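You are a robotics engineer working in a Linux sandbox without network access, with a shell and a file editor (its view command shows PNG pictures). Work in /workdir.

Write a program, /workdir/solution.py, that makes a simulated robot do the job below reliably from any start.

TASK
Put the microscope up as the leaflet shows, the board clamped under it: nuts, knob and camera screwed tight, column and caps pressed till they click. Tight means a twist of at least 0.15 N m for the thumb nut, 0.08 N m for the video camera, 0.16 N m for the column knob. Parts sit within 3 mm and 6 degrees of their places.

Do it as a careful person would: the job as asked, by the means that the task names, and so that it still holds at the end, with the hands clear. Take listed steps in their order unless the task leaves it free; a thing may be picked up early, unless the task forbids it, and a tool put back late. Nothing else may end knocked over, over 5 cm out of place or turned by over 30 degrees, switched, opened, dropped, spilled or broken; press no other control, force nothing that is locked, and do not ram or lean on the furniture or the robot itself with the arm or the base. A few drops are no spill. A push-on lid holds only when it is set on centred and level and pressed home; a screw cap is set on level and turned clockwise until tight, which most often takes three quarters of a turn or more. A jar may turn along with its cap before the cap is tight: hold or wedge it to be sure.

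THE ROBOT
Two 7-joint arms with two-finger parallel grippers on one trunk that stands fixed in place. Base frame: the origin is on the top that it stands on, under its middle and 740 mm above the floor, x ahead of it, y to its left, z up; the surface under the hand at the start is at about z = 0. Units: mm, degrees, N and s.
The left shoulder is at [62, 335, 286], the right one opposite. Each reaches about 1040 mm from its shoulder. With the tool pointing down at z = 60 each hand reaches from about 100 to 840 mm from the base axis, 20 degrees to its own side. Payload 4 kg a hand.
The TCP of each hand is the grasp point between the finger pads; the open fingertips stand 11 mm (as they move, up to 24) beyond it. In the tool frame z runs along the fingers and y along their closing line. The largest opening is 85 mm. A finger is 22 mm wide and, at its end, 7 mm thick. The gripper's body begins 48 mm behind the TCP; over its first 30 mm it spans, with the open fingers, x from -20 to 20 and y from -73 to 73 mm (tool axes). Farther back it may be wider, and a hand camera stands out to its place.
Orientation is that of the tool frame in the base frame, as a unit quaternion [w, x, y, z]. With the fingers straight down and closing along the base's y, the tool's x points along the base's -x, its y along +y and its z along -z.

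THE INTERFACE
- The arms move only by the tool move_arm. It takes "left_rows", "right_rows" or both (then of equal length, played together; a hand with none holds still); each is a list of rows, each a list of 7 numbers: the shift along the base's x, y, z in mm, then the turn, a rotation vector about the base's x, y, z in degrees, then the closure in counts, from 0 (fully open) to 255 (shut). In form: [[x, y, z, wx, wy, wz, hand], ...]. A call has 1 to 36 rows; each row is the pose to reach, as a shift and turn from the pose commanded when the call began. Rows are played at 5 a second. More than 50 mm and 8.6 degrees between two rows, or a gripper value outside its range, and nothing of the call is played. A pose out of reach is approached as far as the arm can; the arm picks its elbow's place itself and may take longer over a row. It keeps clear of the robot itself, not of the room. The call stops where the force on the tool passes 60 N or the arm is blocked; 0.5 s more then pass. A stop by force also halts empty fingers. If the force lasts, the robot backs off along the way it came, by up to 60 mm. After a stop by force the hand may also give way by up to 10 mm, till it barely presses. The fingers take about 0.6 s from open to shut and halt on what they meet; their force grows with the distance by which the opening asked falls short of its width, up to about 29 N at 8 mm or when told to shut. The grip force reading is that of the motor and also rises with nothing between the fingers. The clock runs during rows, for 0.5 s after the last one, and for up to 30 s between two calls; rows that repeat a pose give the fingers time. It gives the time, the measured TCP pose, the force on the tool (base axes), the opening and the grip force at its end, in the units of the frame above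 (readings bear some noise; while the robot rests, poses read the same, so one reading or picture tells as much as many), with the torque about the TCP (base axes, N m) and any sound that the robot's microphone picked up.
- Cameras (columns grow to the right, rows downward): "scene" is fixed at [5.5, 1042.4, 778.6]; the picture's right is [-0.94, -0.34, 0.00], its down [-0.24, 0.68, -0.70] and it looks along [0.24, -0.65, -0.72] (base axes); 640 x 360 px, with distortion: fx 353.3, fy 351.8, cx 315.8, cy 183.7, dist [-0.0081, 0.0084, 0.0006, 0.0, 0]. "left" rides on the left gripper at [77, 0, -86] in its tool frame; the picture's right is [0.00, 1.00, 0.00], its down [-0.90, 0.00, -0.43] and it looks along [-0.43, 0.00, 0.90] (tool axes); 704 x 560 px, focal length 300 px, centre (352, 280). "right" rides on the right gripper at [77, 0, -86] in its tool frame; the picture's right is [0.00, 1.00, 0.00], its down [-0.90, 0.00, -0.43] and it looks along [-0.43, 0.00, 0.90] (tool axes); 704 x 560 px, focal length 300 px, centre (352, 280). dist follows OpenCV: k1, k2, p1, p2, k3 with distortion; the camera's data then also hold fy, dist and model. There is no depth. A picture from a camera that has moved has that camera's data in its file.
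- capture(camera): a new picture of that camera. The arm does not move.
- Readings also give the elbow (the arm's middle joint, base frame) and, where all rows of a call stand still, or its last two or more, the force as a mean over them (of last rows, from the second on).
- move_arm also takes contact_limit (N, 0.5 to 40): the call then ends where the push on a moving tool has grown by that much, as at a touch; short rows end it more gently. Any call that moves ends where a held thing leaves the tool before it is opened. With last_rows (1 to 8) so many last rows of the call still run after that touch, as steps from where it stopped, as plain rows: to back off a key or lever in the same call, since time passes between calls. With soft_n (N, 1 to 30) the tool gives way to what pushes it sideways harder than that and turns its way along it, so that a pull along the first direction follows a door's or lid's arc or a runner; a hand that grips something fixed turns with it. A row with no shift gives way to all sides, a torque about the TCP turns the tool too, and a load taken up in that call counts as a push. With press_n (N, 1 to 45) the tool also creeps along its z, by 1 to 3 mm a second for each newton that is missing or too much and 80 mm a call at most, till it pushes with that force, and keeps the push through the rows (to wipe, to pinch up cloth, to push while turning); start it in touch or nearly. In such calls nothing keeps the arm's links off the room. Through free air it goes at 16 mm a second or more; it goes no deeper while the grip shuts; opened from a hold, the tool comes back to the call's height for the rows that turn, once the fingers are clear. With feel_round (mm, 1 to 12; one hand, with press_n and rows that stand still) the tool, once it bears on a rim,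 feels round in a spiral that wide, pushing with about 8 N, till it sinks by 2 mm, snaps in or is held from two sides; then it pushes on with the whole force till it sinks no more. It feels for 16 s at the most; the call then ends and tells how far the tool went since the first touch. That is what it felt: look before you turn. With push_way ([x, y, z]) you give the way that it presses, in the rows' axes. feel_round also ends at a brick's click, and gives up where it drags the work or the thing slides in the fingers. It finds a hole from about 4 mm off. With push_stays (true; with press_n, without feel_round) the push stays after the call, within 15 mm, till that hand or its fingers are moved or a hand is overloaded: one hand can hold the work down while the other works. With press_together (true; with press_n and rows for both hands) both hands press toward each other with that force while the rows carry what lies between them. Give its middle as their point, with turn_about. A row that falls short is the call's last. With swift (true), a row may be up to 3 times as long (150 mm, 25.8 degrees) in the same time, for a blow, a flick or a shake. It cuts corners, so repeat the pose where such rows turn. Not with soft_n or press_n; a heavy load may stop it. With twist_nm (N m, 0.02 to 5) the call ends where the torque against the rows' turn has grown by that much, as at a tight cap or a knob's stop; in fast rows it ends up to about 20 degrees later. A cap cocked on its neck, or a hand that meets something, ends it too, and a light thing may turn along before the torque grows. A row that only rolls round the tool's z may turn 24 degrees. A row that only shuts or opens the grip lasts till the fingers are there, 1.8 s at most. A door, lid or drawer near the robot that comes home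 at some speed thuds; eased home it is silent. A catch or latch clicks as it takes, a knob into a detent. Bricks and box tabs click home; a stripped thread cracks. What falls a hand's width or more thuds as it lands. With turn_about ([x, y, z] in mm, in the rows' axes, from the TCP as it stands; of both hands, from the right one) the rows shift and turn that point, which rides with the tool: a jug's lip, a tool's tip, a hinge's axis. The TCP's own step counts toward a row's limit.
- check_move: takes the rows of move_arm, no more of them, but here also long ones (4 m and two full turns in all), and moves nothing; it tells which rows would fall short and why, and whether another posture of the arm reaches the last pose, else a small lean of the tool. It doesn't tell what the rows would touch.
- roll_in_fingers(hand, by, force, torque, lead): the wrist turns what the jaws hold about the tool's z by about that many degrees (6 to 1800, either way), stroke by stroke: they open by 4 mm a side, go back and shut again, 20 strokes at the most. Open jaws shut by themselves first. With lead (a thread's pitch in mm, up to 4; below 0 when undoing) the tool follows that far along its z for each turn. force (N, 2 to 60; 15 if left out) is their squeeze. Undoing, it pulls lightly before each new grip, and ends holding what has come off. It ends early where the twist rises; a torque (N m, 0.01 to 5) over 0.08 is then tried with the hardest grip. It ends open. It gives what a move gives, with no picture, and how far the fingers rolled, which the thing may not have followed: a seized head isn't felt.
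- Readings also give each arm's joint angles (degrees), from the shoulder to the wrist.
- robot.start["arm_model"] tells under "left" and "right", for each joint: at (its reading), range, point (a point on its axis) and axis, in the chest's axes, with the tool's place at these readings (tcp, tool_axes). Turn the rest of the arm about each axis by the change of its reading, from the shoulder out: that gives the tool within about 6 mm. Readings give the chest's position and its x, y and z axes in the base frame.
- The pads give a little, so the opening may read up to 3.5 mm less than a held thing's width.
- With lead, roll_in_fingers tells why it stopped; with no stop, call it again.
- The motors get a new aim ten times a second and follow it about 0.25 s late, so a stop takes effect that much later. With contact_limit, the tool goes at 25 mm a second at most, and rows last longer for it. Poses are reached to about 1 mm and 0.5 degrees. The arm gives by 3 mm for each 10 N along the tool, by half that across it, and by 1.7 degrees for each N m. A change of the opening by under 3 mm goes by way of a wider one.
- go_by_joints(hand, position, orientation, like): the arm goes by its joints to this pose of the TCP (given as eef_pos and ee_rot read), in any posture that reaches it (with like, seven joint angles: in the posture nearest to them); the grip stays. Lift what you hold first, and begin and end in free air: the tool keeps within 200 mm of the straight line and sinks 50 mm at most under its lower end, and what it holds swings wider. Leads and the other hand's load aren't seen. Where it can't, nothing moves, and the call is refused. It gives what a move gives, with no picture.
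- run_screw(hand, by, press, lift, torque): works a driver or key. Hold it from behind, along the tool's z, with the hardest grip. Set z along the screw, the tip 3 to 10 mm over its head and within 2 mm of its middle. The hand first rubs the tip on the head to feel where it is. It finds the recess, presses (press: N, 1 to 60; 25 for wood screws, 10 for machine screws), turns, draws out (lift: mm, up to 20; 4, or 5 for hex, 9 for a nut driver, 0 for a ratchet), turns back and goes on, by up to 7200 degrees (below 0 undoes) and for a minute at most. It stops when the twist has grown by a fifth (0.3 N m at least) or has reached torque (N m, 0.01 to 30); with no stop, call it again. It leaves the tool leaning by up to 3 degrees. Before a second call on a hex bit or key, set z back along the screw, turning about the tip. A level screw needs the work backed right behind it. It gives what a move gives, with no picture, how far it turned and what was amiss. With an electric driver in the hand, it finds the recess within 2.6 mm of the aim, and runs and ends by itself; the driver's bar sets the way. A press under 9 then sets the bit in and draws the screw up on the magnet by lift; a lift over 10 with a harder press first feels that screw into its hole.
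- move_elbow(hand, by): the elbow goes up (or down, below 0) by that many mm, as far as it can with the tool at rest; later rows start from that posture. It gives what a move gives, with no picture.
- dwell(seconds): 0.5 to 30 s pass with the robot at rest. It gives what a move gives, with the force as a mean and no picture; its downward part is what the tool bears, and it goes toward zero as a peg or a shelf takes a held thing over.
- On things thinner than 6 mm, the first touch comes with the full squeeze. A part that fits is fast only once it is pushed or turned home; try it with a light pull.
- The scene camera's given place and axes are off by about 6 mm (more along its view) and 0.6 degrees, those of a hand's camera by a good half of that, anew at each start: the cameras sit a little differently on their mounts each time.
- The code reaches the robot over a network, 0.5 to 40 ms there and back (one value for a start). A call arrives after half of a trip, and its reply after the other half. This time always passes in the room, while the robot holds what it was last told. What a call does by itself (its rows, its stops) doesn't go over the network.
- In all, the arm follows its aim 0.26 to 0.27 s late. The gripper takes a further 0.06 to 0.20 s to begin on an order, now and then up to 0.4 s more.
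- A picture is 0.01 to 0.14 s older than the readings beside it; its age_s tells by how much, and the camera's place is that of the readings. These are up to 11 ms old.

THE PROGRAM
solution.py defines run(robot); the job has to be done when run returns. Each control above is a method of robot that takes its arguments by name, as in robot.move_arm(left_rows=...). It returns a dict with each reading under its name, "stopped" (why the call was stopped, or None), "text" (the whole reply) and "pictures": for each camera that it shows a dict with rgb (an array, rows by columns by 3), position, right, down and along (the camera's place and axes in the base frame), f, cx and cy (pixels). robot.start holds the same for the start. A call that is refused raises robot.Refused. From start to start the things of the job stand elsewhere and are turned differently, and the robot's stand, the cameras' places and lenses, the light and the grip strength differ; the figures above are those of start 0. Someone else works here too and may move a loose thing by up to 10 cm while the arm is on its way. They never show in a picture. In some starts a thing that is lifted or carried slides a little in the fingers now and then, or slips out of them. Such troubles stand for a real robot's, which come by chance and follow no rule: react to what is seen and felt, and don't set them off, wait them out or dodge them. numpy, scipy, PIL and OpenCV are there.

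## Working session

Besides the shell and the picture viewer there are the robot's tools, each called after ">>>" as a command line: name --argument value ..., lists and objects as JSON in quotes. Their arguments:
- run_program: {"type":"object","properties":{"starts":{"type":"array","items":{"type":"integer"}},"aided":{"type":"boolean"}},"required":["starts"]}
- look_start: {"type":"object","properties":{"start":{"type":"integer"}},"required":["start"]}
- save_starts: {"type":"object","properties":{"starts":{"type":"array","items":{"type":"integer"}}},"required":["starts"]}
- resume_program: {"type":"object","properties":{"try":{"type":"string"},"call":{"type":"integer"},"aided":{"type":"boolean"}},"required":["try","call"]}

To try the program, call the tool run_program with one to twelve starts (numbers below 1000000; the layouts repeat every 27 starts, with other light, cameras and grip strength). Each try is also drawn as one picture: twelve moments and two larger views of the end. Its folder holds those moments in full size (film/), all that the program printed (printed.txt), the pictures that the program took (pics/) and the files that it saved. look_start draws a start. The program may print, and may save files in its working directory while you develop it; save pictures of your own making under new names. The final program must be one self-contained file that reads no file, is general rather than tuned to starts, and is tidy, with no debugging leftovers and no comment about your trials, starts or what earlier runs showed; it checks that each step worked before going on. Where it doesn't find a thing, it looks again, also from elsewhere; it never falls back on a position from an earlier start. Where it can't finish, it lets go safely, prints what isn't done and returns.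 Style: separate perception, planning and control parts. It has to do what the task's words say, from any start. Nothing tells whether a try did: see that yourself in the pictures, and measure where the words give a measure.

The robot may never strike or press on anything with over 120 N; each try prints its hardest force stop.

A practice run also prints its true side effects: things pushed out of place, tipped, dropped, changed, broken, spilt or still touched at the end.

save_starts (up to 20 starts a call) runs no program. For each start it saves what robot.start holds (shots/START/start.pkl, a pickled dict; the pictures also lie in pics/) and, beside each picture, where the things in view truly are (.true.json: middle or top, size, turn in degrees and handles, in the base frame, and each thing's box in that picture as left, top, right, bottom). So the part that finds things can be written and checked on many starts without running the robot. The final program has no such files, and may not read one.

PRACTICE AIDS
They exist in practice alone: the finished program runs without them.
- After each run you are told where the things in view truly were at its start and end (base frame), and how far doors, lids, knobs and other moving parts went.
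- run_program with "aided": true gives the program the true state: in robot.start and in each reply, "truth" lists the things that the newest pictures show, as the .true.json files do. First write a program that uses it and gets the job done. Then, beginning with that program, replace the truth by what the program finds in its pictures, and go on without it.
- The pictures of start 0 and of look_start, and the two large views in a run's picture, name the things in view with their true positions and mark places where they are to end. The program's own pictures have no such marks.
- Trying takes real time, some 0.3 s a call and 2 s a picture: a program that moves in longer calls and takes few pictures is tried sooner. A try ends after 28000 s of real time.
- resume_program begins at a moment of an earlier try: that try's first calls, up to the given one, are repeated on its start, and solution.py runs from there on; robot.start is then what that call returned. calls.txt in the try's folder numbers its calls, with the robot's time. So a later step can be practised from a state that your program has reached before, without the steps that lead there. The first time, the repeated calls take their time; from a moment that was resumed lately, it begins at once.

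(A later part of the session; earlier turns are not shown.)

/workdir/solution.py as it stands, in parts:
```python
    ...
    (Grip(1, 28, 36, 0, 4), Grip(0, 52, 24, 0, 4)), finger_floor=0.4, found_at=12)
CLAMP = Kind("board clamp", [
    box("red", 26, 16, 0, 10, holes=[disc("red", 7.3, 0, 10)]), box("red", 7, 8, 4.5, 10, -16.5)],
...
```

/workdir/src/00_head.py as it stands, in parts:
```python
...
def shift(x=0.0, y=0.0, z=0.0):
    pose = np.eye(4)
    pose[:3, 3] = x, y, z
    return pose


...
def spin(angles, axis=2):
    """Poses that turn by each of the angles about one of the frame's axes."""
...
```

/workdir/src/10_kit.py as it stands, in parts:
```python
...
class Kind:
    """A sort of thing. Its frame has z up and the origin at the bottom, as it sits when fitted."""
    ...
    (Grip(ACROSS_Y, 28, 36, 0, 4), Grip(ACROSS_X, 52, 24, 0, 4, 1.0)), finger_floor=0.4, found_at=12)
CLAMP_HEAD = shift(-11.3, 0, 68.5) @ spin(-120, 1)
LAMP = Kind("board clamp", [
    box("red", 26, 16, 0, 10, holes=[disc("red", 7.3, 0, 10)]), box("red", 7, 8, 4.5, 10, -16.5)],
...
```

```bash
cd /workdir && cat src/15_arm.py src/30_routes.py src/35_grasps.py src/40_control.py
```

```text
# ======================================================================================
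# The robot's build
# ======================================================================================

HANDS = ("left", "right")
SIDE = {"left": 1.0, "right": -1.0}
OTHER = {"left": "right", "right": "left"}
SHOULDER = {hand: np.array([60.0, 330.0 * SIDE[hand], 285.9]) for hand in HANDS}
UPPER_ARM, FOREARM, WRIST_TO_TCP, ARM_RADIUS = 420.8, 314.4, 309.5, 56.0
JOINT_LOW = np.array([-175.0, -126.0, -175.0, 2.0, -175.0, -117.0, -175.0])
JOINT_HIGH = np.array([175.0, 126.0, 175.0, 145.0, 175.0, 117.0, 175.0])
WIDE_OPEN = 85.2
PAD_WIDTH, PAD_LENGTH, PAD_THICKNESS = 22.0, 38.0, 7.5
DOWN = np.diag([-1.0, 1.0, -1.0, 1.0])


def fingertip(opening):
    """How far the fingertips stand beyond the TCP; they swing forward as they close."""
    return np.sqrt(57.15 ** 2 - (opening / 2 - 4.8) ** 2) - 32.6


def chain(hand, joints):
    """The elbow, the wrist and the tool's pose for each row of joint angles."""
    q, side = np.asarray(joints, float).T, SIDE[hand]
    elbow = (shift(*SHOULDER[hand]) @ spin(-side * q[0]) @ spin(q[1], 1)
             @ shift(0, 11.6 * side, UPPER_ARM))
    wrist = elbow @ spin(side * q[2]) @ spin(q[3], 1) @ shift(0, -12.9 * side, FOREARM)
    tool = wrist @ spin(side * q[4]) @ spin(q[5], 1) @ spin(side * q[6] + 180)
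    return elbow[..., :3, 3], wrist[..., :3, 3], tool @ shift(z=WRIST_TO_TCP)


def postures(hand, tools):
    """The two sets of joint angles, elbow up, that reach each tool pose; limits aren't heeded."""
    side = SIDE[hand]
    wrist = tools[..., :3, 3] - tools[..., :3, 2] * WRIST_TO_TCP - SHOULDER[hand]
    cosine = (length(wrist) ** 2 - UPPER_ARM ** 2 - FOREARM ** 2) / (2 * UPPER_ARM * FOREARM)
    bend = np.arccos(np.clip(cosine, -1.0, 1.0))
    lean = (np.arctan2(length(wrist[..., :2]), wrist[..., 2])
            - np.arctan2(FOREARM * np.sin(bend), UPPER_ARM + FOREARM * np.cos(bend)))
    swing, lean, bend = heading(wrist), np.degrees(lean), np.degrees(bend)
    rest = spin(-lean - bend, 1) @ spin(-swing) @ tools @ spin(180)
    answers = []
    for flip in (1, -1):
        twist = heading(flip * rest[..., :2, 2])
        pitch = flip * np.degrees(np.arccos(np.clip(rest[..., 2, 2], -1.0, 1.0)))
        roll = heading(flip * rest[..., 2, :2] * (-1, 1))
        answers.append(np.stack([-side * swing, lean, 0 * lean, bend, side * twist, pitch,
                                 side * roll], -1))
    return np.stack(answers, -2)


def posture_near(hand, tools, joints):
    """Of the two postures for each tool pose, the one that is nearer to the given joints."""
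    first, second = np.moveaxis(postures(hand, tools), -2, 0)
    nearer = np.abs(first - joints).sum(-1) <= np.abs(second - joints).sum(-1)
    return np.where(nearer[..., None], first, second)


def slack(joints):
    """How far each joint is from its nearer limit."""
    return np.minimum(joints - JOINT_LOW, JOINT_HIGH - joints)


def finger_link(start, end, width, thickness):
    """A bar between two points in the tool's y-z plane."""
    way = np.subtract(end, start)
    outline = rectangle(width, thickness)
    pose = shift(0, *start) @ spin(heading(way) - 90, 0)
    return Solid("dark", [(-thickness / 2, outline), (length(way) + thickness / 2, outline)], pose)


@lru_cache(maxsize=128)
def gripper_solids(opening):
    tip, solids = fingertip(opening), [box("dark", 40, 56, -100, -51)]
    for side in (1, -1):
        inner, outer = (side * (opening / 2 + 8), tip - 44), (side * (opening / 2 + 26), tip - 51)
        solids += [box("dark", PAD_WIDTH, PAD_THICKNESS, tip - PAD_LENGTH, tip,
                       y=side * (opening + PAD_THICKNESS) / 2),
                   finger_link(outer, (side * (opening / 2 + 10), tip - 30), 15, 13),
                   finger_link((side * 12.7, -76.5), inner, 39, 13),
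                   finger_link((side * 50, -84), outer, 27, 18)]
    return solids


def balls_in(solid):
    """Balls (a middle and a radius in each row) that fill a solid."""
    radius = solid.half.min()
    axes = [np.linspace(radius - half, half - radius, int(np.ceil(half / radius - 0.1)))
            for half in solid.half]
    middles = carry(solid.middle, lattice(*axes))
    return np.c_[middles, np.full(len(middles), radius + 1.0)]


@lru_cache(maxsize=128)
def hand_balls(opening):
    """The gripper, its camera and the wrist as balls in the tool frame."""
    body = [(0, 0, z, 48) for z in range(-150, -320, -32)] + [(0, 0, -116, 43), (0, 0, -310, 60)]
    camera = [(82, 0, -97, 31), (52, 0, -118, 22), (55, 22, -165, 31), (55, -22, -165, 31)]
    return np.vstack([balls_in(solid) for solid in gripper_solids(opening)] + [body, camera])


def link_middles(hand, joints):
    """Points along the upper arm and the forearm, from the shoulder on, for each row of joints."""
    elbow, wrist, _ = chain(hand, joints)
    return np.concatenate([np.linspace(SHOULDER[hand], elbow, 8, axis=-2),
                           np.linspace(elbow, wrist, 7, axis=-2)[..., 1:-1, :]], -2)


def link_balls(hand, joints):
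    middles = link_middles(hand, joints)
    return np.c_[middles, np.full(len(middles), ARM_RADIUS)]


def whole_arm_balls(hand, joints):
    """An arm from its shoulder to its open fingers as balls."""
    balls = hand_balls(round(WIDE_OPEN))
    return np.vstack([link_balls(hand, joints),
                      np.c_[carry(chain(hand, joints)[2], balls[:, :3]), balls[:, 3]]])


# ======================================================================================
# Planning
# ======================================================================================

ROOMY = 25.0                # more room than this is no better
LOOKING_HEIGHT = 345.0
ABOVE_ALL = 295.0           # nothing on the table is taller
NO_LOAD = np.zeros((0, 4))
PARKED = np.array([[swing, 0.0, 0.0, 80.0, 0.0, 100.0, 0.0] for swing in (-110, -135, -160)])


@dataclass
class Room:
    """What is known of the robot's surroundings."""
    table: Table
    things: list
    clutter: np.ndarray = field(default_factory=lambda: np.zeros((0, 3)))
    surveyed: bool = False

    def points(self, without=()):
        return np.concatenate([self.clutter] + [thing.points for thing in self.things
                                                if thing not in without])


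class Obstacles:
    """What one arm has to keep clear of.

    The pads are taken to stay above the floor, so that nothing lower is in their way."""

    def __init__(self, room, hand, other_joints=PARKED[0], without=(), floor=0.0):
        self.hand, self.table = hand, room.table
        self.level = 0.0 if room.surveyed else ABOVE_ALL
        self.other = whole_arm_balls(OTHER[hand], other_joints)
        points = room.points(without)
        self.all, self.above_floor = cKDTree(points), cKDTree(points[points[:, 2] > floor - 0.2])

    def room_for_balls(self, middles, radii, tree):
        """The least room round the balls of each row."""
        room = np.minimum(self.table.from_walls(middles) - radii, ROOMY)
        for group in (radii <= 12, radii > 12):
            if group.any():
                nearest = tree.query(middles[:, group], distance_upper_bound=radii[group].max() + ROOMY)[0]
                room[:, group] = np.minimum(room[:, group], nearest - radii[group])
        return room.min(1)

    def room_for_hand(self, tools, opening, load=NO_LOAD):
        balls = np.vstack([hand_balls(round(opening)), load])
        middles, radii = carry(tools, balls[:, :3]), balls[:, 3]
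        pad = radii < PAD_THICKNESS * 0.7
        return np.min([self.room_for_balls(middles[:, pad], radii[pad], self.above_floor),
                       self.room_for_balls(middles[:, ~pad], radii[~pad], self.all),
                       (middles[:, ~pad, 2] - radii[~pad]).min(1) - self.level], 0)

    def room_for_arm(self, joints, opening, load=NO_LOAD, tools=None):
        tools = chain(self.hand, joints)[2] if tools is None else tools
        links = link_middles(self.hand, joints)[:, 3:]
        bulk = np.concatenate([links, carry(tools, [(0, 0, 0), (50, 0, -100), (30, 0, -200), (0, 0, -300)])], 1)
        to_other = length(bulk[:, :, None] - self.other[:, :3]) - self.other[:, 3] - 65
        return np.min([self.room_for_hand(tools, opening, load), to_other.min((1, 2)),
                       self.room_for_balls(links, np.full(links.shape[1], ARM_RADIUS), self.all)], 0)


def raised(hand, joints, height):
    """The posture with the tool at least that high, drawn in as far as that needs."""
    _, wrist, tool = chain(hand, joints)
    rise = max(0.0, height - tool[2, 3])
    way = wrist + rise * Z - SHOULDER[hand]
    reach = min(length(way[:2]), np.sqrt(max(720.0 ** 2 - way[2] ** 2, 1.0)))
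    pull = unit(way[:2]) * reach - way[:2] if rise else (0, 0)
    return posture_near(hand, shift(*pull, rise) @ tool, joints) if rise else joints


def tucked(joints):
    """A posture with the hand high up and close to the arm's own axis."""
    return np.array([joints[0], -22.0, 0.0, 92.0, 0.0, 104.0, joints[6]])


def plan_route(obstacles, start, end, opening, load=NO_LOAD):
    """Postures by which the arm gets from one to another, as low as is safe; None if it can't."""
    hand, best_room, best = obstacles.hand, 0.0, None
    detours = [[]] + [[raised(hand, start, height), raised(hand, end, height)]
                      for height in (130, 190, 250, 310, 370, 430)]
    detours += [[up, tucked(up), tucked(down), down] for up, down in detours[2::2]]
    for detour in detours:
        stops = [start, *detour, end]
        if detour and slack(np.array(detour)).min() < min(0.0, slack(start).min()):
            continue
        joints = np.concatenate([between(a, b, 3.0) for a, b in zip(stops, stops[1:])])
        tools = chain(hand, joints)[2]
        room = obstacles.room_for_arm(joints, opening, load)
        room = np.minimum(room, tools[:, 2, 3] - 25 - obstacles.level)
        wanted = np.min([np.full(len(room), 18.0)]
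                        + [room[k] - 1.5 + 0.1 * length(tools[:, :3, 3] - tools[k, :3, 3])
                           for k in (0, -1)], 0)
        if (room >= wanted).all():
            return straightened(hand, stops)
        least = room[room < wanted].min()
        if least > best_room:
            best_room, best = least, stops
    return straightened(hand, best) if best_room > 2 else None


def straightened(hand, stops):
    """The stops after the first, with more wherever the tool would stray far from a line."""
    route = []
    for start, end in zip(stops, stops[1:]):
        if np.abs(end - start).max() > 0.05:
            track = chain(hand, np.linspace(start, end, 9))[2][:, :3, 3]
            strays = (length(track - np.linspace(track[0], track[-1], 9)).max() > 100
                      or track[:, 2].min() < track[[0, -1], 2].min() - 30)
            route += straightened(hand, [start, (start + end) / 2, end]) if strays else [end]
    return route


def survey_postures(hand, offset):
    """Postures on two rings round an arm, from which its camera sees all within its reach."""
    stops = [(265, 0, swing) for swing in np.arange(-90, 91, 45) + 45 * offset]
    stops += [(535, 12, swing) for swing in np.arange(100, -81, -20) + 20 * offset]
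    tools = np.array([shift(*SHOULDER[hand][:2]) @ spin(SIDE[hand] * swing)
                      @ shift(reach, 0, LOOKING_HEIGHT) @ spin(180 - tilt, 1) @ spin(180)
                      for reach, tilt, swing in stops])
    return posture_near(hand, tools, PARKED[0])


STAND_OFF = 70.0            # from where the hand looks at a part before it takes it
HOVER = 42.0                # how far over its goal a part is held while the hand looks at both
LEAST_ROOM = 1.2
STEEPEST = 68.0
TILTS = (np.arange(0, 360, 90)[:, None] + (0, 7, 15, 25, 35, 45, 55, 65, 75, 83)).ravel()


@dataclass(eq=False)
class Berth:
    """A place out of which a part is lifted straight up, or into which it is lowered."""
    kind: Kind
    place: np.ndarray       # in the host's frame, if there is a host
    host: Thing = None
    travel: float = 3.0     # the height over the place at which part and berth first meet
    step: Step = None       # the step that is done once the part is here

    @property
    def pose(self):
        return self.host.pose @ self.place if self.host else self.place

    @property
    def thread(self):
        return self.step.thread if self.step else None

    @property
    def floor(self):
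        """The height that the fingertips stay above."""
        if self.host:
            return self.pose[2, 3] + self.kind.finger_floor
        return max(carry(self.pose, self.kind.corners)[:, 2].min() + 0.4, 1.2)


@dataclass
class Grasp:
    tool: np.ndarray        # in the part's frame
    width: float
    cost: float = 0.0


@dataclass
class Stance:
    """How an arm stands while the part that it holds is in a berth."""
    likeness: np.ndarray    # the part's turn against the berth
    joints: np.ndarray
    opening: float          # of the fingers as they come or leave
    cost: float
    stroke: float = 0.0     # how far the hand can turn the part clockwise from here


@dataclass
class Transfer:
    hand: str
    grasp: Grasp
    take: Stance
    goal: Berth
    cost: float


def grasps_for(*berths):
    """The ways to hold a part that suit its lie in each of the berths, the best first."""
    kind, grasps = berths[0].kind, []
    ups = np.array([berth.pose[2] - (0, 0, 0, berth.floor) for berth in berths])
    for grip in kind.grips:
        tip = fingertip(grip.width)
        face = lattice(np.linspace(-0.5, 0.5, 41) * grip.breadth, [0], np.linspace(grip.low, grip.high, 31))
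        reach = max(0.0, grip.breadth / 2 - 9)
        sideways = np.unique(np.r_[-4, 0, 4, between(-reach * X, reach * X, 14)[:, 0] if reach > 8 else []])
        top = max(grip.high - 12, (grip.low + grip.high) / 2)
        heights = np.r_[top + 4, top + 8, top + 11, np.arange(top, max(grip.low, top - 60), -18)]
        for tool in spin(TILTS, 1) @ DOWN:
            axes = ups[:, :3] @ (grip.frame @ tool)[:3, :3]
            tilts = np.degrees(np.arccos(np.clip(-axes[:, 2], -1, 1)))
            if tilts.max() > STEEPEST or np.abs(axes[:, 1]).max() > 0.35:
                continue
            places = []
            for x, z in itertools.product(sideways, heights):
                pose = grip.frame @ shift(x, 0, z) @ tool @ shift(z=10 - tip)
                for up, along in zip(ups, axes * (1, 0, 1)):
                    lowest = up @ pose @ (0, 0, tip, 1) - abs(along[0]) * PAD_WIDTH / 2
                    pose = pose @ shift(*along * max(0.0, -lowest))
                if any(length(pose[:3, 3] - place) < 1.5 for place in places):
                    continue
                places.append(pose[:3, 3])
                on_pad = carry(inverse(pose) @ grip.frame, face)
                on_pad = on_pad[(np.abs(on_pad[:, 0]) < PAD_WIDTH / 2 - 1) & (on_pad[:, 2] < tip - 0.5)
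                                & (on_pad[:, 2] > tip - PAD_LENGTH)]
                if len(on_pad) < 3 or tip - on_pad[:, 2].min() < 3:
                    continue
                middle, bite = on_pad.mean(0), tip - on_pad[:, 2].min()
                levers = length(np.cross(carry(pose, middle) - kind.centre, ups[:, :3]))
                cost = (grip.cost + np.sum((tilts / 45) ** 2 + tilts / 60) + 8 / bite + 3 / length(on_pad.std(0))
                        + (middle[0] / 6) ** 2 + (levers.max() / 40) ** 2)
                grasps += [Grasp(pose @ flip, grip.width, cost) for flip in spin((0, 180))]
    return sorted(grasps, key=lambda grasp: grasp.cost)


def clears_its_part(kind, grasp):
    balls = hand_balls(round(grasp.width + 6))
    middles = carry(grasp.tool @ np.array([shift(z=-back) for back in (0, 10, 25)]), balls[:, :3])
    return (kind.skin_tree.query(middles, distance_upper_bound=62)[0] - balls[:, 3]).min() > 0.8


def awkwardness(joints):
    """A cost for postures near the joints' limits or with a straight elbow or wrist."""
    near_limits = np.sum(np.maximum(0, 1 - slack(joints) / 18) ** 2, -1)
    straight_wrist = np.maximum(0, 1 - np.abs(joints[..., 5]) / 22) ** 2
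    cost = 2 * near_limits + 4 * straight_wrist + np.abs(joints[..., [4, 6]]).sum(-1) / 400
    return np.where(slack(joints).min(-1) > 1, cost, np.inf)


class Approach:
    """Finds how one hand can come at one berth."""

    def __init__(self, room, hand, berth, part):
        self.hand, self.berth = hand, berth
        self.obstacles = Obstacles(room, hand, without=[part], floor=berth.floor)

    def room_at(self, tools, joints, opening):
        return self.obstacles.room_for_arm(joints, opening, tools=tools).min()

    def stroke_from(self, tool, joints, opening):
        """How far the hand can swing clockwise round the berth's axis."""
        angles, pose = np.arange(0, 151, 10), self.berth.pose
        tools = pose @ spin(-angles) @ inverse(pose) @ tool
        track = [joints]
        for tool in tools[1:]:
            track.append(posture_near(self.hand, tool, track[-1]))
        track = np.array(track)
        fine = ((awkwardness(track) < 3.5) & (np.abs(np.diff(track, axis=0, prepend=track[:1])).max(1) < 25)
                & (self.obstacles.room_for_arm(track, opening, tools=tools) > LEAST_ROOM))
        return angles[max(0, np.cumprod(fine).sum() - 1)]

    def best_stance(self, grasp, budget=np.inf):
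        berth, best = self.berth, None
        likenesses = berth.kind.likenesses if abs(berth.pose[2, 2]) > 0.9 else np.eye(4)[None]
        tools = berth.pose @ likenesses @ grasp.tool
        outward = [tools @ shift(z=-back) for back in (0, 8, 20, 40, STAND_OFF)]
        upward = [shift(z=rise) @ tools for rise in np.linspace(0, berth.travel + HOVER, 5)]
        tools = np.stack(outward + upward, 1)
        seated = postures(self.hand, tools[:, 0])
        joints = posture_near(self.hand, tools[:, None], seated[:, :, None])
        costs = awkwardness(joints).max(-1)
        for k, wrist in zip(*np.unravel_index(np.argsort(costs, None), costs.shape)):
            if costs[k, wrist] >= budget:
                break
            way, track = tools[k], joints[k, wrist]
            shut = self.room_at(way[5:], track[5:], grasp.width)
            for spare, cost in ((8.0, 0.0), (5.0, 0.3), (3.0, 1.0)) if shut > LEAST_ROOM else ():
                opening = grasp.width + 2 * spare
                room = min(shut, self.room_at(way[:5], track[:5], opening))
                cost += costs[k, wrist] + 4 * max(0.0, 1 - room / 12) ** 2
                if room > LEAST_ROOM and cost < budget:
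                    stroke = self.stroke_from(way[0], track[0], opening) if berth.thread else 150
                    cost += 2 * (150 / max(stroke, 1) - 1)
                    if stroke >= 40 and cost < budget:
                        best, budget = Stance(likenesses[k], track[0], opening, cost, stroke), cost - 0.1
                if room == shut:
                    break
        return best


def plan_transfer(room, hands, part, source, goal, budget=30.0):
    """The best way to bring a part from one berth to another in one grasp, if there is any.

    The hands come with a cost for using each."""
    best = None
    for hand, toll in hands.items():
        if max(length(berth.pose[:2, 3] - SHOULDER[hand][:2]) for berth in (source, goal)) > 1000:
            continue
        taking, putting = (Approach(room, hand, berth, part) for berth in (source, goal))
        for grasp in grasps_for(source, goal):
            left = budget - toll - grasp.cost
            if left <= 0:
                break
            take = clears_its_part(part.kind, grasp) and taking.best_stance(grasp, left)
            put = take and putting.best_stance(grasp, left - take.cost)
            if put:
                best = Transfer(hand, grasp, take, goal, toll + grasp.cost + take.cost + put.cost)
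                budget = best.cost - 0.3
    return best


def free_spots(room, part, count):
    """Places on the table with much room round them, where both hands reach if that can be."""
    spots = lattice(np.arange(120, 620, 20.0), np.arange(-700, 900, 20.0), [0.0])
    space = cKDTree(room.points([part])[:, :2]).query(spots[:, :2])[0]
    space = np.minimum(space, room.table.depth_of(spots)) - part.kind.radius
    merit = np.minimum(space, 60.0)
    for shoulder in SHOULDER.values():
        merit -= 0.2 * np.maximum(0, np.abs(length(spots[:, :2] - shoulder[:2]) - 480) - 190)
    chosen = []
    for spot in spots[space > 8][np.argsort(-merit[space > 8])]:
        if len(chosen) < count and all(length(spot - other) > 90 for other in chosen):
            chosen.append(spot)
    return chosen


def stopovers(room, part, rests):
    """Berths in which a part can be left, to be taken up anew."""
    kind = part.kind
    if kind is LAMP:
        sockets = [(host, shift(*place)) for host in room.things
                   for place in LAMP_SOCKETS.get(host.kind, ())]
        for (host, place), yaw in itertools.product(sockets, spin((0, 90, 180, 270))):
            guest = Thing(kind, host.pose @ place @ yaw)
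            if cKDTree(room.points([part, host])).query(guest.points)[0].min() > 6:
                yield Berth(kind, place @ yaw, host, 16.5)
    for spot, rest in itertools.product(free_spots(room, part, 3), rests):
        for yaw in spin(np.arange(0, 360 / (kind.symmetry if abs(rest[2, 2]) > 0.9 else 1), 60)):
            yield Berth(kind, shift(*spot) @ yaw @ shift(*-carry(rest, kind.centre)[:2]) @ rest)


def lean_from(rest, pose, kind):
    """How far a part has to be tipped to get from one lie into another."""
    return angle_between((rest @ kind.likenesses)[:, 2, :3], pose[2, :3]).min()


def plan_move(room, hands, parts, goal):
    """Which of the parts to take and where to bring it: to its goal, or else to a stopover."""
    best, budget = None, 30.0
    sources = [(part, Berth(part.kind, part.pose)) for part in parts]
    for part, source in sources:
        transfer = plan_transfer(room, hands, part, source, goal, budget)
        if transfer:
            best, budget = (part, transfer), transfer.cost
    if budget < 13:
        return best
    for part, source in sources:
        kind = part.kind
        rests = [rest for rest in kind.rests if lean_from(rest, part.pose, kind) < 2 * STEEPEST - 10]
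        rests.sort(key=lambda rest: lean_from(rest, kind.usual_rests[0], kind))
        for stopover in stopovers(room, part, rests[:2]):
            first = plan_transfer(room, hands, part, source, stopover, budget - 6)
            second = first and plan_transfer(room, hands, part, stopover, goal, budget - first.cost - 3)
            if second:
                best, budget = (part, first), first.cost + second.cost + 2
    return best


# ======================================================================================
# Control
# ======================================================================================

class Trouble(Exception):
    """Something went wrong that a new try may mend."""


class Arm:
    """One arm and its gripper. Every motion is reckoned from the pose that was last read."""

    def __init__(self, robot, hand):
        self.robot, self.hand, self.closure = robot, hand, 0
        self.note(robot.start)

    def note(self, reply):
        read = {name: np.array(reply[f"{self.hand}_{name}"], float)
                for name in ("eef_pos", "ee_rot", "joint angles", "force", "opening")}
        self.pose = shift(*read["eef_pos"])
        self.pose[:3, :3] = Rotation.from_quat(np.roll(read["ee_rot"], -1)).as_matrix()
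        self.joints, self.force = read["joint angles"], read["force"]
        self.opening = float(np.clip(read["opening"], 0, WIDE_OPEN))
        self.stopped, self.heard = reply.get("stopped") or "", str(reply.get("heard") or "")

    def play(self, targets, **options):
        """Moves through tool poses, one for each row."""
        targets = np.array(targets)
        rows = np.c_[targets[:, :3, 3] - self.pose[:3, 3], turn_vector(targets @ inverse(self.pose))]
        rows = [[*row, self.closure] for row in rows.round(3).tolist()]
        self.note(self.robot.move_arm(**{f"{self.hand}_rows": rows}, **options))

    def glide(self, target, pace=30.0, **options):
        """Moves in a straight line, by about so many mm in a row."""
        start, (distance, angle) = self.pose, gap(self.pose, target)
        count = int(np.clip(np.ceil(max(distance / pace, angle / 6.0)), 1, 36))
        way, swing = target[:3, 3] - start[:3, 3], turn_vector(target @ inverse(start))
        self.play([shift(*share * way) @ turned_about(start[:3, 3], share * swing) @ start
                   for share in np.arange(1, count + 1) / count], **options)

    def settle(self, target, within=0.3):
        """Moves to a pose and takes out what the joints' friction leaves of the way."""
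        for _ in range(5):
            if max(gap(self.pose, target)) > within:
                self.glide(target)

    def follow(self, route):
        for joints in route:
            tool = chain(self.hand, joints)[2]
            self.note(self.robot.go_by_joints(
                hand=self.hand, position=tool[:3, 3].tolist(), like=joints.tolist(),
                orientation=np.roll(Rotation.from_matrix(tool[:3, :3]).as_quat(), 1).tolist()))
            if self.stopped:
                raise Trouble(f"the {self.hand} arm stopped on its way: {self.stopped}")
```

```bash
cd /workdir && python - <<'E'
s=open('src/10_kit.py').read()
s=s.replace('CLAMP_HEAD = shift(-11.3, 0, 68.5) @ spin(-120, 1)\nLAMP = Kind("board clamp"','CLAMP = Kind("board clamp"')
open('src/10_kit.py','w').write(s)
E
cat src/20_views.py src/23_fit.py src/25_find.py
```

```text
# ======================================================================================
# Perception
# ======================================================================================

COLOUR_AXES = np.array([(1 / 3, 1 / 3, 1 / 3), (1, -1, 0), (0, -1, 1)]).T
# The least and the most brightness, redness and blueness of each colour, against the table's.
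COLOURS = {
    "pale": ((-0.6, 0.04, -0.35), (1.2, 0.22, -0.04)),
    "paper": ((-1.6, 0.03, -0.35), (1.2, 0.25, -0.04)),
    "metal": ((-1.0, 0.02, -0.2), (1.4, 0.17, 0.01)),
    "grey": ((-1.2, 0.02, -0.11), (0.25, 0.14, 0.02)),
    "dark": ((-2.5, -0.07, -0.16), (-0.35, 0.17, 0.07)),
    "glass": ((-1.8, -0.4, -0.12), (0.6, 0.15, 0.5)),
    "blue": ((-1.6, -0.9, 0.15), (0.4, -0.17, 0.7)),
    "green": ((-1.0, -0.8, -0.55), (0.3, 0.0, -0.17)),
    "red": ((-1.9, 0.4, -0.24), (0.3, 1.6, 0.1)),
    "brass": ((-1.3, 0.05, -1.3), (0.7, 0.42, -0.33)),
    "orange": ((-0.8, 0.4, -1.3), (0.5, 0.9, -0.33)),
}


def has_colour(colours, bounds):
    return ((colours > bounds[..., 0, :]) & (colours < bounds[..., 1, :])).all(-1)


@dataclass(eq=False)
class Thing:
    kind: Kind
    pose: np.ndarray

    @property
    def centre(self):
        return carry(self.pose, self.kind.centre)

    @property
    def points(self):
        return carry(self.pose, self.kind.skin[0])

    def hides(self, eye, points):
        back = inverse(self.pose)
        rays = (points - eye) @ back[:3, :3].T
        return np.any([solid.hides(carry(back, eye), rays) for solid in self.kind.solids], 0)


@dataclass(eq=False)
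class Camera:
    """What has been learnt about one camera."""
    error: np.ndarray = field(default_factory=lambda: np.zeros(7))  # shift, turn, focus in %
    table_colour: np.ndarray = None
    calibrated: bool = False


def tint(log_colours):
    return log_colours - log_colours.mean(-1, keepdims=True)


class View:
    """A picture with its camera's place, its edges and the parts that the robot covers."""

    def __init__(self, picture, camera):
        self.camera, self.rgb = camera, np.ascontiguousarray(picture["rgb"], np.uint8)
        self.given = shift(*picture["position"])
        axes = np.array([picture["right"], picture["down"], picture["along"]]).T
        self.given[:3, :3] = Rotation.from_matrix(axes).as_matrix()
        self.given_focus = np.array([picture["f"], picture.get("fy", picture["f"])])
        self.middle = np.array([picture["cx"], picture["cy"]]) - 0.5
        self.free = np.zeros(self.rgb.shape[:2], np.uint8)
        self.free[3:-3, 3:-3] = 1
        if "dist" in picture:
            lens = np.diag([*self.given_focus, 1.0])
            lens[:2, 2] = self.middle
            self.rgb, self.free = (cv2.undistort(image, lens, np.array(picture["dist"], float))
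                                   for image in (self.rgb, self.free))
        self.edges, self.ridges, self.smooth = self.edge_maps()
        self.table, self.table_colour = np.zeros_like(self.smooth), camera.table_colour
        self.apply_calibration()

    def apply_calibration(self):
        self.pose = moved(self.given, self.camera.error[:6])
        self.eye, self.back = self.pose[:3, 3], inverse(self.pose)
        self.focus = self.given_focus * (1 + self.camera.error[6] / 100)

    def log_colours(self):
        return cv2.log(cv2.GaussianBlur(self.rgb.astype(np.float32), (0, 0), 0.8) + 12)

    def edge_maps(self):
        """Each pixel's edge (strength times cosine and sine of twice the normal's angle), and
        where the picture is smooth."""
        image = self.log_colours()
        across, down = (cv2.Sobel(image, -1, *order, scale=1 / 8) for order in ((1, 0), (0, 1)))
        doubled = np.dstack([cv2.transform(product, np.full((1, 3), 1 / 3))
                             for product in (across * across - down * down, 2 * across * down)])
        doubled = cv2.GaussianBlur(doubled, (0, 0), 0.8)
        energy = cv2.magnitude(doubled[..., 0], doubled[..., 1]) + 1e-9
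        strength = np.clip((np.sqrt(energy) - 0.012) / 0.03, 0, 1)
        crest = np.where(doubled[..., 0] > 0, cv2.dilate(energy, np.ones((1, 3))),
                         cv2.dilate(energy, np.ones((3, 1))))
        return ((doubled * (127 * strength / energy)[..., None]).astype(np.int8),
                (energy >= crest) & (strength > 0.5), strength < 0.1)

    def project(self, points):
        local = carry(self.back, points)
        pixels = local[..., :2] / np.maximum(local[..., 2:], 1.0) * self.focus + self.middle
        return np.clip(pixels, -9000, 9000)

    def rays(self, pixels):
        return np.c_[(pixels - self.middle) / self.focus, np.ones(len(pixels))] @ self.pose[:3, :3].T

    def on_level(self, pixels, height=0.0):
        """Where the pixels' rays meet a level plane; far away for those that miss it."""
        rays, eye = self.rays(pixels), self.eye
        return eye + rays * ((height - eye[2]) / np.minimum(rays[:, 2], -1e-3))[:, None]

    def at(self, image, pixels):
        columns = np.clip(pixels[..., 0] + 0.5, 0, image.shape[1] - 1).astype(int)
        return image[np.clip(pixels[..., 1] + 0.5, 0, image.shape[0] - 1).astype(int), columns]

    def colours_at(self, pixels):
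        """Brightness, redness and blueness in each row, as logarithms of ratios to the table's."""
        return (np.log(self.at(self.rgb, pixels) + np.float32(12)) - self.table_colour) @ COLOUR_AXES

    def shows(self, points):
        return self.at(self.free, self.project(points)) > 0

    def mask_of(self, corners, border):
        """The part of the picture that a convex body covers."""
        mask, ahead = np.zeros_like(self.free), corners[carry(self.back, corners)[:, 2] > 15]
        if len(ahead):
            outline = cv2.convexHull(self.project(ahead).round().astype(np.int32))
            cv2.fillConvexPoly(mask, outline, 1)
            cv2.polylines(mask, [outline], True, 1, border)
        return mask

    def cover(self, corners, border=1):
        self.free &= ~self.mask_of(corners, border)

    def cover_balls(self, balls):
        pose = self.pose
        for *middle, radius in balls:
            way = middle - pose[:3, 3]
            if way @ pose[:3, 2] > radius:
                first = unit(np.cross(way, pose[:3, 0]))
                axes = np.array([first, unit(np.cross(way, first))])
                self.cover(middle + circle(2.1 * radius, 12) @ axes)

    def patches(self):
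        """The picture's smooth patches as labels, and some of their pixels with their colours."""
        smooth = cv2.erode(self.smooth * self.free, np.ones((3, 3), np.uint8))
        labels = cv2.connectedComponents(smooth, connectivity=4)[1]
        unclipped = self.rgb[::3, ::3].min(-1) < 225
        pixels = 3 * np.argwhere((labels[::3, ::3] > 0) & unclipped)[:, ::-1]
        return labels, pixels, self.at(self.log_colours(), pixels)

    def find_table(self):
        """Marks the smooth patches that have the table's tint."""
        labels, pixels, colours = self.patches()
        off, owners = colours - self.camera.table_colour, self.at(labels, pixels)
        alike = ((length(tint(off)) < 0.075) & (np.abs(off.mean(1)) < 0.8)
                 & (length(self.on_level(pixels)) < 1800))
        hits, sizes = (np.bincount(owners, weights, labels.max() + 1) for weights in (alike, None))
        is_table = (hits > 0.3 * sizes) & (hits > 12)
        self.table, self.table_colour = is_table[labels], self.camera.table_colour
        if is_table[owners].sum() > 500:
            self.table_colour = np.median(colours[is_table[owners]], 0)

    def table_points(self):
        broad = cv2.morphologyEx(self.table.view(np.uint8), cv2.MORPH_OPEN, np.ones((7, 7)))
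        points = self.on_level(3 * np.argwhere(broad[::3, ::3])[:, ::-1])
        points = points[length(points - self.eye) < 2.2 * self.eye[2], :2]
        return points[thinned(points, 8.0)]


def table_colour_in(views):
    """The commonest smooth colour just ahead of the robot's own stand."""
    colours, weights = [], []
    for view in views:
        _, pixels, seen = view.patches()
        places = view.on_level(pixels)[:, :2]
        kept = thinned(places, 25.0)
        colours.append(seen[kept])
        weights.append(np.exp(-length((places[kept] - (200, 0)) / (220, 500)) ** 2))
    weights = np.concatenate(weights)
    kept = np.argsort(-weights)[:1000]
    colours, weights = np.concatenate(colours)[kept], weights[kept]
    alike = length(tint(colours[:, None] - colours)) < 0.04
    return np.median(colours[alike[np.argmax(alike @ weights)]], 0)


class Table:
    """The table as far as it has been seen. Walls stand behind its far edge and its right end."""

    def __init__(self, views):
        points = np.concatenate([view.table_points() for view in views])
        cells = tuple((points // 50 + 40).clip(0, 79).astype(int).T)
        taken = np.zeros((80, 80), np.uint8)
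        taken[cells] = 1
        pieces = cv2.connectedComponents(cv2.dilate(taken, np.ones((3, 3))))[1][cells]
        points = points[pieces == np.bincount(pieces).argmax()]
        points = points[thinned(points, 12.0)]
        ways = spin(np.arange(-80, 80, 0.5))
        near, far = np.percentile(points @ ways[:, :2, 0].T, (0.7, 99.3), axis=0)
        self.axes = ways[np.argmin(far - near), :3, :2]
        self.low, self.high = np.percentile(points @ self.axes[:2], (0.3, 99.7), axis=0)

    def depth_of(self, points):
        """How far within the table's edges points lie, seen from above."""
        local = points @ self.axes
        return np.minimum(local - self.low, self.high - local).min(-1)

    def from_walls(self, points):
        """The room that is sure to be left to the walls; none stands close by an arm's base."""
        local = points @ self.axes
        side_wall = min(self.low[1] - 10.0, SHOULDER["right"] @ self.axes[:, 1] - 300.0)
        return np.minimum(self.high[0] + 45.0 - local[..., 0], local[..., 1] - side_wall)


def view_without_robot(picture, camera, arms, carrier=None):
    """A view with the robot left out of it. The carrier is the arm that the camera rides on."""
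    view = View(picture, camera)
    for arm in arms:
        view.cover_balls(link_balls(arm.hand, arm.joints) if arm is carrier
                         else whole_arm_balls(arm.hand, arm.joints))
    if carrier:
        for solid in gripper_solids(round(carrier.opening)):
            view.cover(carry(carrier.pose, solid.rings.reshape(-1, 3)),
                       7 if camera.calibrated else 30)
    for solid in ROBOT_STAND.solids:
        view.cover(np.linspace(solid.rings[0], solid.rings[-1], 12).reshape(-1, 3), 9)
    return view


# How far a guess may be off: shifts along a frame's axes, then turns about them.
ON_TABLE = np.array([20.0, 20.0, 0.05, 0.05, 0.05, 20.0])
LEANING = np.array([20.0, 20.0, 1.0, 4.0, 4.0, 20.0])
CAMERA_SPREAD = np.array([4.0, 4.0, 5.0, 0.4, 0.4, 0.4, 0.7])


def unhidden(points, eye, screens):
    """Which points have none of the screening things between them and the eye."""
    seen = np.ones(len(points), bool)
    for screen in screens:
        rays, way = unit(points[seen] - eye), screen.centre - eye
        if (way @ way - (rays @ way) ** 2 < screen.kind.radius ** 2).any():
            seen[seen] = ~screen.hides(eye, points[seen])
    return seen


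def drawn_edges(thing, eye):
    """The samples, in the thing's frame, of the edges that a drawing from the eye would have."""
    points, _, first, second = thing.kind.edges.transpose(1, 0, 2)
    rays = points - carry(inverse(thing.pose), eye)
    one, other = np.sum(rays * first, 1) < 0, np.sum(rays * second, 1) < 0
    return thing.kind.edges[(one != other) | (one & other & (np.sum(first * second, 1) < 0.8))]


def outline(things, view, screens=(), spacing=2.5):
    """Points on the things' edges that the view shows, and the edges' directions there."""
    edges = [(thing.pose, drawn_edges(thing, view.eye)) for thing in things]
    points = np.concatenate([carry(pose, own[:, 0]) for pose, own in edges])
    ways = np.concatenate([own[:, 1] @ pose[:3, :3].T for pose, own in edges])
    kept = np.flatnonzero(view.shows(points))
    kept = kept[unhidden(points[kept], view.eye, [*things, *screens])]
    kept = kept[thinned(view.project(points[kept]), spacing)]
    return points[kept], ways[kept]


def edge_offsets(things, view, reach, screens):
    """Seeks the picture's edge within so many pixels of each point of the outline.

    Gives the points, the pixels that each crosses its edge by for a mm's shift along each axis,
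    how many pixels it should cross, and a weight."""
    points, ways = outline(things, view, screens)
    if not len(points):
        return points, points, np.zeros(0), np.zeros(0)
    pixels = view.project(points)
    along = unit(view.project(points + 0.1 * ways) - pixels)
    across, steps = along[:, ::-1] * (1, -1), np.arange(-reach - 1, reach + 1.1, 0.5)
    lines = pixels[:, None] + steps[:, None] * across[:, None]
    profiles = np.sqrt(np.mean([cv2.remap(view.rgb, np.float32(lines + k * along[:, None]), None,
                                          cv2.INTER_LINEAR) for k in (-1, 0, 1)], 0, np.float32) + 4)
    slopes = cv2.GaussianBlur(length(profiles[:, 2:] - profiles[:, :-2]), (5, 1), 1)
    before, middle, after, steps = slopes[:, :-2], slopes[:, 1:-1], slopes[:, 2:], steps[2:-2]
    peaks = (middle > before) & (middle >= after)
    best = np.arange(len(points)), (peaks * middle * np.exp(-1.5 * (steps / reach) ** 2)).argmax(1)
    before, middle, after = before[best], middle[best], after[best]
    finer = np.clip(0.25 * (before - after) / np.minimum(before - 2 * middle + after, -1e-6), -1, 1)
    rates = np.sum((view.project(points[:, None] + 0.1 * np.eye(3)) - pixels[:, None])
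                   * across[:, None], 2) / 0.1
    return points, rates, steps[best[1]] + finer, peaks[best] * np.minimum(middle / 0.6, 1) ** 2


def motion_rates(points, rates, frame):
    """How many pixels the points cross their edges by for each unit of a step in a frame."""
    turning = np.radians(np.cross(points - frame[:3, 3], rates))
    return np.c_[rates @ frame[:3, :3], turning @ frame[:3, :3]]


def robust_step(rows, offsets, weights, gone, spread, reach):
    """The step that best explains the offsets; stray ones count for little."""
    stiffness, trust = 3.0 / spread ** 2, weights
    for _ in range(5):
        step = np.linalg.solve(rows.T @ (rows * trust[:, None]) + np.diag(stiffness),
                               rows.T @ (trust * offsets) - stiffness * gone)
        trust = weights / (1 + ((offsets - rows @ step) * 3.5 / reach) ** 2) ** 2
    return step


def fit(things, views, spread, reaches, frame=None, screens=()):
    """Moves the things as one body until their edges lie on those of the pictures."""
    frame = shift(*things[0].centre) if frame is None else frame
    guesses, gone = [thing.pose for thing in things], np.zeros(6)
    for reach in reaches:
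        found = [edge_offsets(things, view, reach, screens) for view in views]
        points, rates, offsets, weights = (np.concatenate(part) for part in zip(*found))
        rows = motion_rates(points, rates, frame @ shift(*gone[:3]))
        gone += robust_step(rows, offsets, weights, gone, spread, reach)
        for thing, guess in zip(things, guesses):
            thing.pose = moved(frame, gone) @ inverse(frame) @ guess


def calibrate(camera, views, things):
    """Finds how a camera sits on its mount, from things on the table that its views show."""
    things = [Thing(thing.kind, thing.pose) for thing in things
              if sum(view.shows(thing.centre) for view in views) >= 3]
    if len(things) < 2:
        return
    spread = np.concatenate([CAMERA_SPREAD] + [ON_TABLE] * len(things))
    for reach in (9, 6, 4, 3, 2, 2):
        found = []
        for (k, thing), view in itertools.product(enumerate(things), views):
            if view.shows(thing.centre):
                points, rates, offsets, weights = edge_offsets([thing], view, reach, ())
                rows, axis = np.zeros((len(points), len(spread))), view.pose[:3, 2]
                rows[:, :6] = -motion_rates(points, rates, view.pose)
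                rows[:, 6] = -(rates @ axis) * ((points - view.eye) @ axis) / 100
                rows[:, 7 + 6 * k:13 + 6 * k] = motion_rates(points, rates, shift(*thing.centre))
                found.append((rows, offsets, weights))
        gone = np.r_[camera.error, np.zeros(6 * len(things))]
        step = robust_step(*(np.concatenate(part) for part in zip(*found)), gone, spread, reach)
        camera.error = camera.error + step[:7]
        for view in views:
            view.apply_calibration()
        for thing, own in zip(things, step[7:].reshape(-1, 6)):
            thing.pose = shift(*own[:3]) @ turned_about(thing.centre, own[3:]) @ thing.pose
    camera.calibrated = True


def some_of(indices, count):
    return indices[np.linspace(0, len(indices) - 1, min(count, len(indices))).astype(int)]


class Pattern:
    """What is seen of a thing from one place: points on its edges and faces, in its own frame."""

    def __init__(self, thing, eye, count, screens=()):
        edges = drawn_edges(thing, eye)
        edges = edges[some_of(np.arange(len(edges)), 2 * count)]
        own = np.flatnonzero(unhidden(carry(thing.pose, edges[:, 0]), eye, [thing]))
        bare = own[unhidden(carry(thing.pose, edges[own, 0]), eye, screens)]
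        self.edges, self.share = edges[some_of(bare, count)], len(bare) / max(len(own), 1)
        points, normals, colours = thing.kind.skin
        facing = np.sum(unit(carry(inverse(thing.pose), eye) - points) * normals, 1)
        inner = np.flatnonzero((facing > 0.3) & thing.kind.off_edges)
        inner = some_of(inner, 2 * count)
        inner = some_of(inner[unhidden(carry(thing.pose, points[inner]), eye, [thing, *screens])], count)
        self.spots = points[inner]
        self.bounds = np.array([COLOURS[colour] for colour in colours[inner]]).reshape(-1, 2, 3)

    def match(self, poses, view):
        """For each pose, how well the view agrees (0 to 1) and what share of the thing it shows."""
        pixels = view.project(carry(poses, self.edges[:, 0]))
        along = unit(view.project(carry(poses, self.edges[:, 0] + self.edges[:, 1])) - pixels)
        found, shown = view.at(view.edges, pixels) / 127, view.at(view.free, pixels)
        alike = (found[..., 0] * (along[..., 1] ** 2 - along[..., 0] ** 2)
                 - found[..., 1] * 2 * along[..., 0] * along[..., 1])
        edges = np.sum(shown * np.clip(alike, 0, 1) ** 2, -1) / (shown.sum(-1) + 1)
        pixels = view.project(carry(poses, self.spots))
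        right = has_colour(view.colours_at(pixels), self.bounds) & ~view.at(view.table, pixels)
        free = view.at(view.free, pixels)
        colours = np.sum(free * right, -1) / (free.sum(-1) + 0.5)
        return edges * colours, self.share * shown.sum(-1) / max(len(self.edges), 1)

    def merit(self, poses, view):
        agreement, share = self.match(poses, view)
        return agreement * np.minimum(share / 0.7, 1.0)


def edge_pixels(view, region):
    """Pixels on the ridges of edges, each twice: with either normal and the colour on that side."""
    rows, columns = np.nonzero(view.ridges & region & (view.free > 0))
    pixels, found = np.c_[columns, rows], view.edges[rows, columns].astype(float)
    normals = spin(heading(found) / 2)[:, :2, 0]
    pixels, normals = np.vstack([pixels, pixels]), np.vstack([normals, -normals])
    return pixels, normals, view.colours_at(pixels + 2.2 * normals)


def anchors(thing, count):
    """Places round a resting thing's outline from above: a point, the way inward and the colour."""
    eye = thing.centre + 1e5 * Z
    points, ways, first, second = (thing.kind.edges @ thing.pose[:3, :3].T).transpose(1, 0, 2)
    points = points + thing.pose[:3, 3]
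    rim = np.flatnonzero(((first[:, 2] > 0.05) != (second[:, 2] > 0.05)) & (np.abs(ways[:, 2]) < 0.2))
    rim = rim[unhidden(points[rim], eye, [thing])]
    inward = unit(np.cross(ways[rim], Z))
    inward *= -np.sign(np.sum(inward * (first + second)[rim], 1))[:, None]
    outer = unhidden((points[rim] - 2 * inward) * (1, 1, 0), eye, [thing])
    chosen = some_of(np.flatnonzero(outer)[np.argsort(heading(points[rim][outer] - thing.centre))],
                     count + 1)[:count]
    nearest = cKDTree(thing.points).query(points[rim][chosen] + 2 * inward[chosen])[1]
    return list(zip(points[rim][chosen], inward[chosen], thing.kind.skin[2][nearest]))


def apart(poses, merits, kind, count):
    """The indices of the best poses that differ from each other by more than a fit would mend."""
    places, left, chosen = carry(poses, [kind.centre])[:, 0], merits.copy(), []
    while len(chosen) < count and left.max(initial=0) > 0.1:
        chosen.append(left.argmax())
        alike = (poses[chosen[-1]] @ kind.likenesses)[:, :3, :3].reshape(-1, 9)
        aligned = (poses[:, :3, :3].reshape(-1, 9) @ alike.T).max(1) > 2.7
        left[aligned & (length(places - places[chosen[-1]]) < 10)] = 0
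    return chosen


def better_half(marks):
    marks = np.sort(marks)
    return marks[(len(marks) - 1) // 2:].sum() / (len(marks) // 2 + 1.2)


def agreement(thing, views, screens=()):
    """How well the better half of the views that show a thing agree with it; None without any."""
    marks = []
    for view in views:
        if view.shows(thing.points[::7]).mean() > 0.3:
            mark, share = Pattern(thing, view.eye, 80, screens).match(thing.pose, view)
            if share > 0.35:
                marks.append(mark)
    return better_half(marks) if marks else None


def overlap(one, other):
    """Whether two things would take up much of the same space."""
    if length(one.centre - other.centre) > one.kind.radius + other.kind.radius:
        return False
    for a, b in ((one, other), (other, one)):
        points = carry(inverse(b.pose) @ a.pose, a.kind.skin[0][::3] - a.kind.skin[1][::3])
        inside = [solid.depth_of(points, filled=True) > 1 for solid in b.kind.solids]
        if np.any(inside, 0).mean() > 0.12:
            return True
    return False


class Finder:
    """Finds things that lie on the table, wherever the views show them."""

    def __init__(self, views, table):
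        self.views, self.table = views, table
        self.ridges = [edge_pixels(view, cv2.dilate(view.table.view(np.uint8), np.ones((61, 61))) > 0)
                       for view in views]

    def pass_over(self, thing):
        """Leaves a thing's own edges out of further searches."""
        for k, (view, ridge) in enumerate(zip(self.views, self.ridges)):
            kept = view.at(view.mask_of(carry(thing.pose, thing.kind.corners), 3), ridge[0]) == 0
            self.ridges[k] = [part[kept] for part in ridge]

    def guesses_in(self, view, ridge, resting, marks, pattern):
        """The poses in which one of the marks on a thing's outline falls on an edge of its colour."""
        pixels, normals, colours = ridge
        poses = []
        for point, inward, colour in marks:
            kept = has_colour(colours, np.array(COLOURS[colour]))
            places = view.on_level(pixels[kept], point[2])
            along = view.on_level(pixels[kept] + normals[kept, ::-1] * (1, -1), point[2]) - places
            kept = (length(places - view.eye) < 2 * view.eye[2]) & (self.table.depth_of(places) > -30)
            turned = spin(heading(along[kept]) - 90 - heading(inward))
            turned[:, :3, 3] = places[kept]
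            poses.append(turned @ (shift(*-point) @ resting.pose))
        poses = np.concatenate(poses)
        for spots in (slice(0, None, 9), slice(4, None, 5)):
            pixels = view.project(carry(poses, pattern.spots[spots]))
            right = has_colour(view.colours_at(pixels), pattern.bounds[spots]) & ~view.at(view.table, pixels)
            free = view.at(view.free, pixels)
            poses = poses[np.sum(right * free, 1) > 0.6 * free.sum(1)]
        return poses[apart(poses, pattern.merit(poses, view), resting.kind, 5)]

    def guesses(self, resting):
        """Poses of a thing that rests in one way, with the merit of each in all the views."""
        marks, pattern = anchors(resting, 8), Pattern(resting, resting.centre + 1e5 * Z, 36)
        poses = np.concatenate([self.guesses_in(view, ridge, resting, marks, pattern)
                                for view, ridge in zip(self.views, self.ridges)])
        matches = np.array([pattern.match(poses, view) for view in self.views])
        return poses, np.array([better_half(marks[shares > 0.5]) for marks, shares in matches.T])

    def find(self, kind, count, known, rests=None):
        """The best things of a kind, with their agreements, where none of the known ones is."""
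        found = [self.guesses(Thing(kind, rest)) for rest in rests or kind.usual_rests]
        poses, merits = (np.concatenate(part) for part in zip(*found))
        things = [Thing(kind, pose) for pose in poses[apart(poses, merits, kind, 12 * count)]]
        things = [thing for thing in things if not any(overlap(thing, other) for other in known)]
        marks, chosen = {}, []
        for thing in things[:4 * count]:
            views = best_views(thing, self.views, 7)
            fit([thing], views, ON_TABLE, (30, 15, 6, 3) if kind is LEAFLET else (6, 3), screens=known)
            if kind.found_lying:
                fit([thing], views, LEANING, (3, 2), screens=known)
            marks[thing] = agreement(thing, views, known) or 0.0
        for thing in sorted(marks, key=marks.get, reverse=True):
            if not any(overlap(thing, other) for other in known + chosen):
                chosen.append(thing)
        return [(thing, marks[thing]) for thing in chosen]


def best_views(thing, views, count):
    """The nearest views that show most of a thing."""
    points = thing.points[::7]
    showing = [view for view in views if view.shows(points).mean() > 0.4]
    return sorted(showing or views, key=lambda view: length(view.eye - thing.centre))[:count]


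CONVINCING = 0.4


def find_kit(views, table):
    """All that is laid out, as far as the hand cameras' views show it; calibrates those cameras."""
    sets = {camera: [view for view in views if view.camera is camera]
            for camera in dict.fromkeys(view.camera for view in views)}
    for camera, own in sets.items():
        finder, landmarks = Finder(own, table), []
        for kind in (FOOT, STAGE, BRACKET, LENS_ARM, BOARD, VIDEO, SPACER, NUT):
            landmarks += [thing for thing, mark in finder.find(kind, LAID_OUT[kind], landmarks)[:LAID_OUT[kind]]
                          if mark > 0.6 * CONVINCING]
        calibrate(camera, own, landmarks)
    finder, things = Finder([view for view in views if view.camera.calibrated] or views, table), []
    for kind, count in LAID_OUT.items():
        found = finder.find(kind, count, things)
        MARKS[kind] = [mark for _, mark in found]
        for thing in [thing for thing, mark in found[:count] if mark > CONVINCING]:
            things.append(thing)
            if kind is not FULL_RACK:
                finder.pass_over(thing)
    for camera, own in sets.items():
        calibrate(camera, own, [thing for thing in things
                                if thing.kind is not LEAFLET and not thing.kind.found_lying])
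    return things
MARKS={}


def find_clutter(views, table, things):
    """Points on whatever else stands on the table: the space through which no view sees it."""
    cells = lattice(*(np.arange(low, high, 8.0) for low, high in zip(table.low + 20, table.high - 10)))
    cells = cells @ table.axes.T
    known = np.concatenate([thing.points for thing in things])
    cells = cells[cKDTree(known[known[:, 2] < 110, :2]).query(cells[:, :2])[0] > 22]
    cells = cells[np.sum([view.shows(cells) for view in views], 0) > 1]
    bare = [cv2.dilate(view.table.view(np.uint8), np.ones((9, 9))) & view.free for view in views]
    layers = []
    for height in np.arange(14, 280, 10.0):
        cells[:, 2] = height
        cells = cells[~np.any([view.at(mask, view.project(cells)) for view, mask in zip(views, bare)], 0)]
        layers.append(cells.copy())
    return np.concatenate(layers)
```

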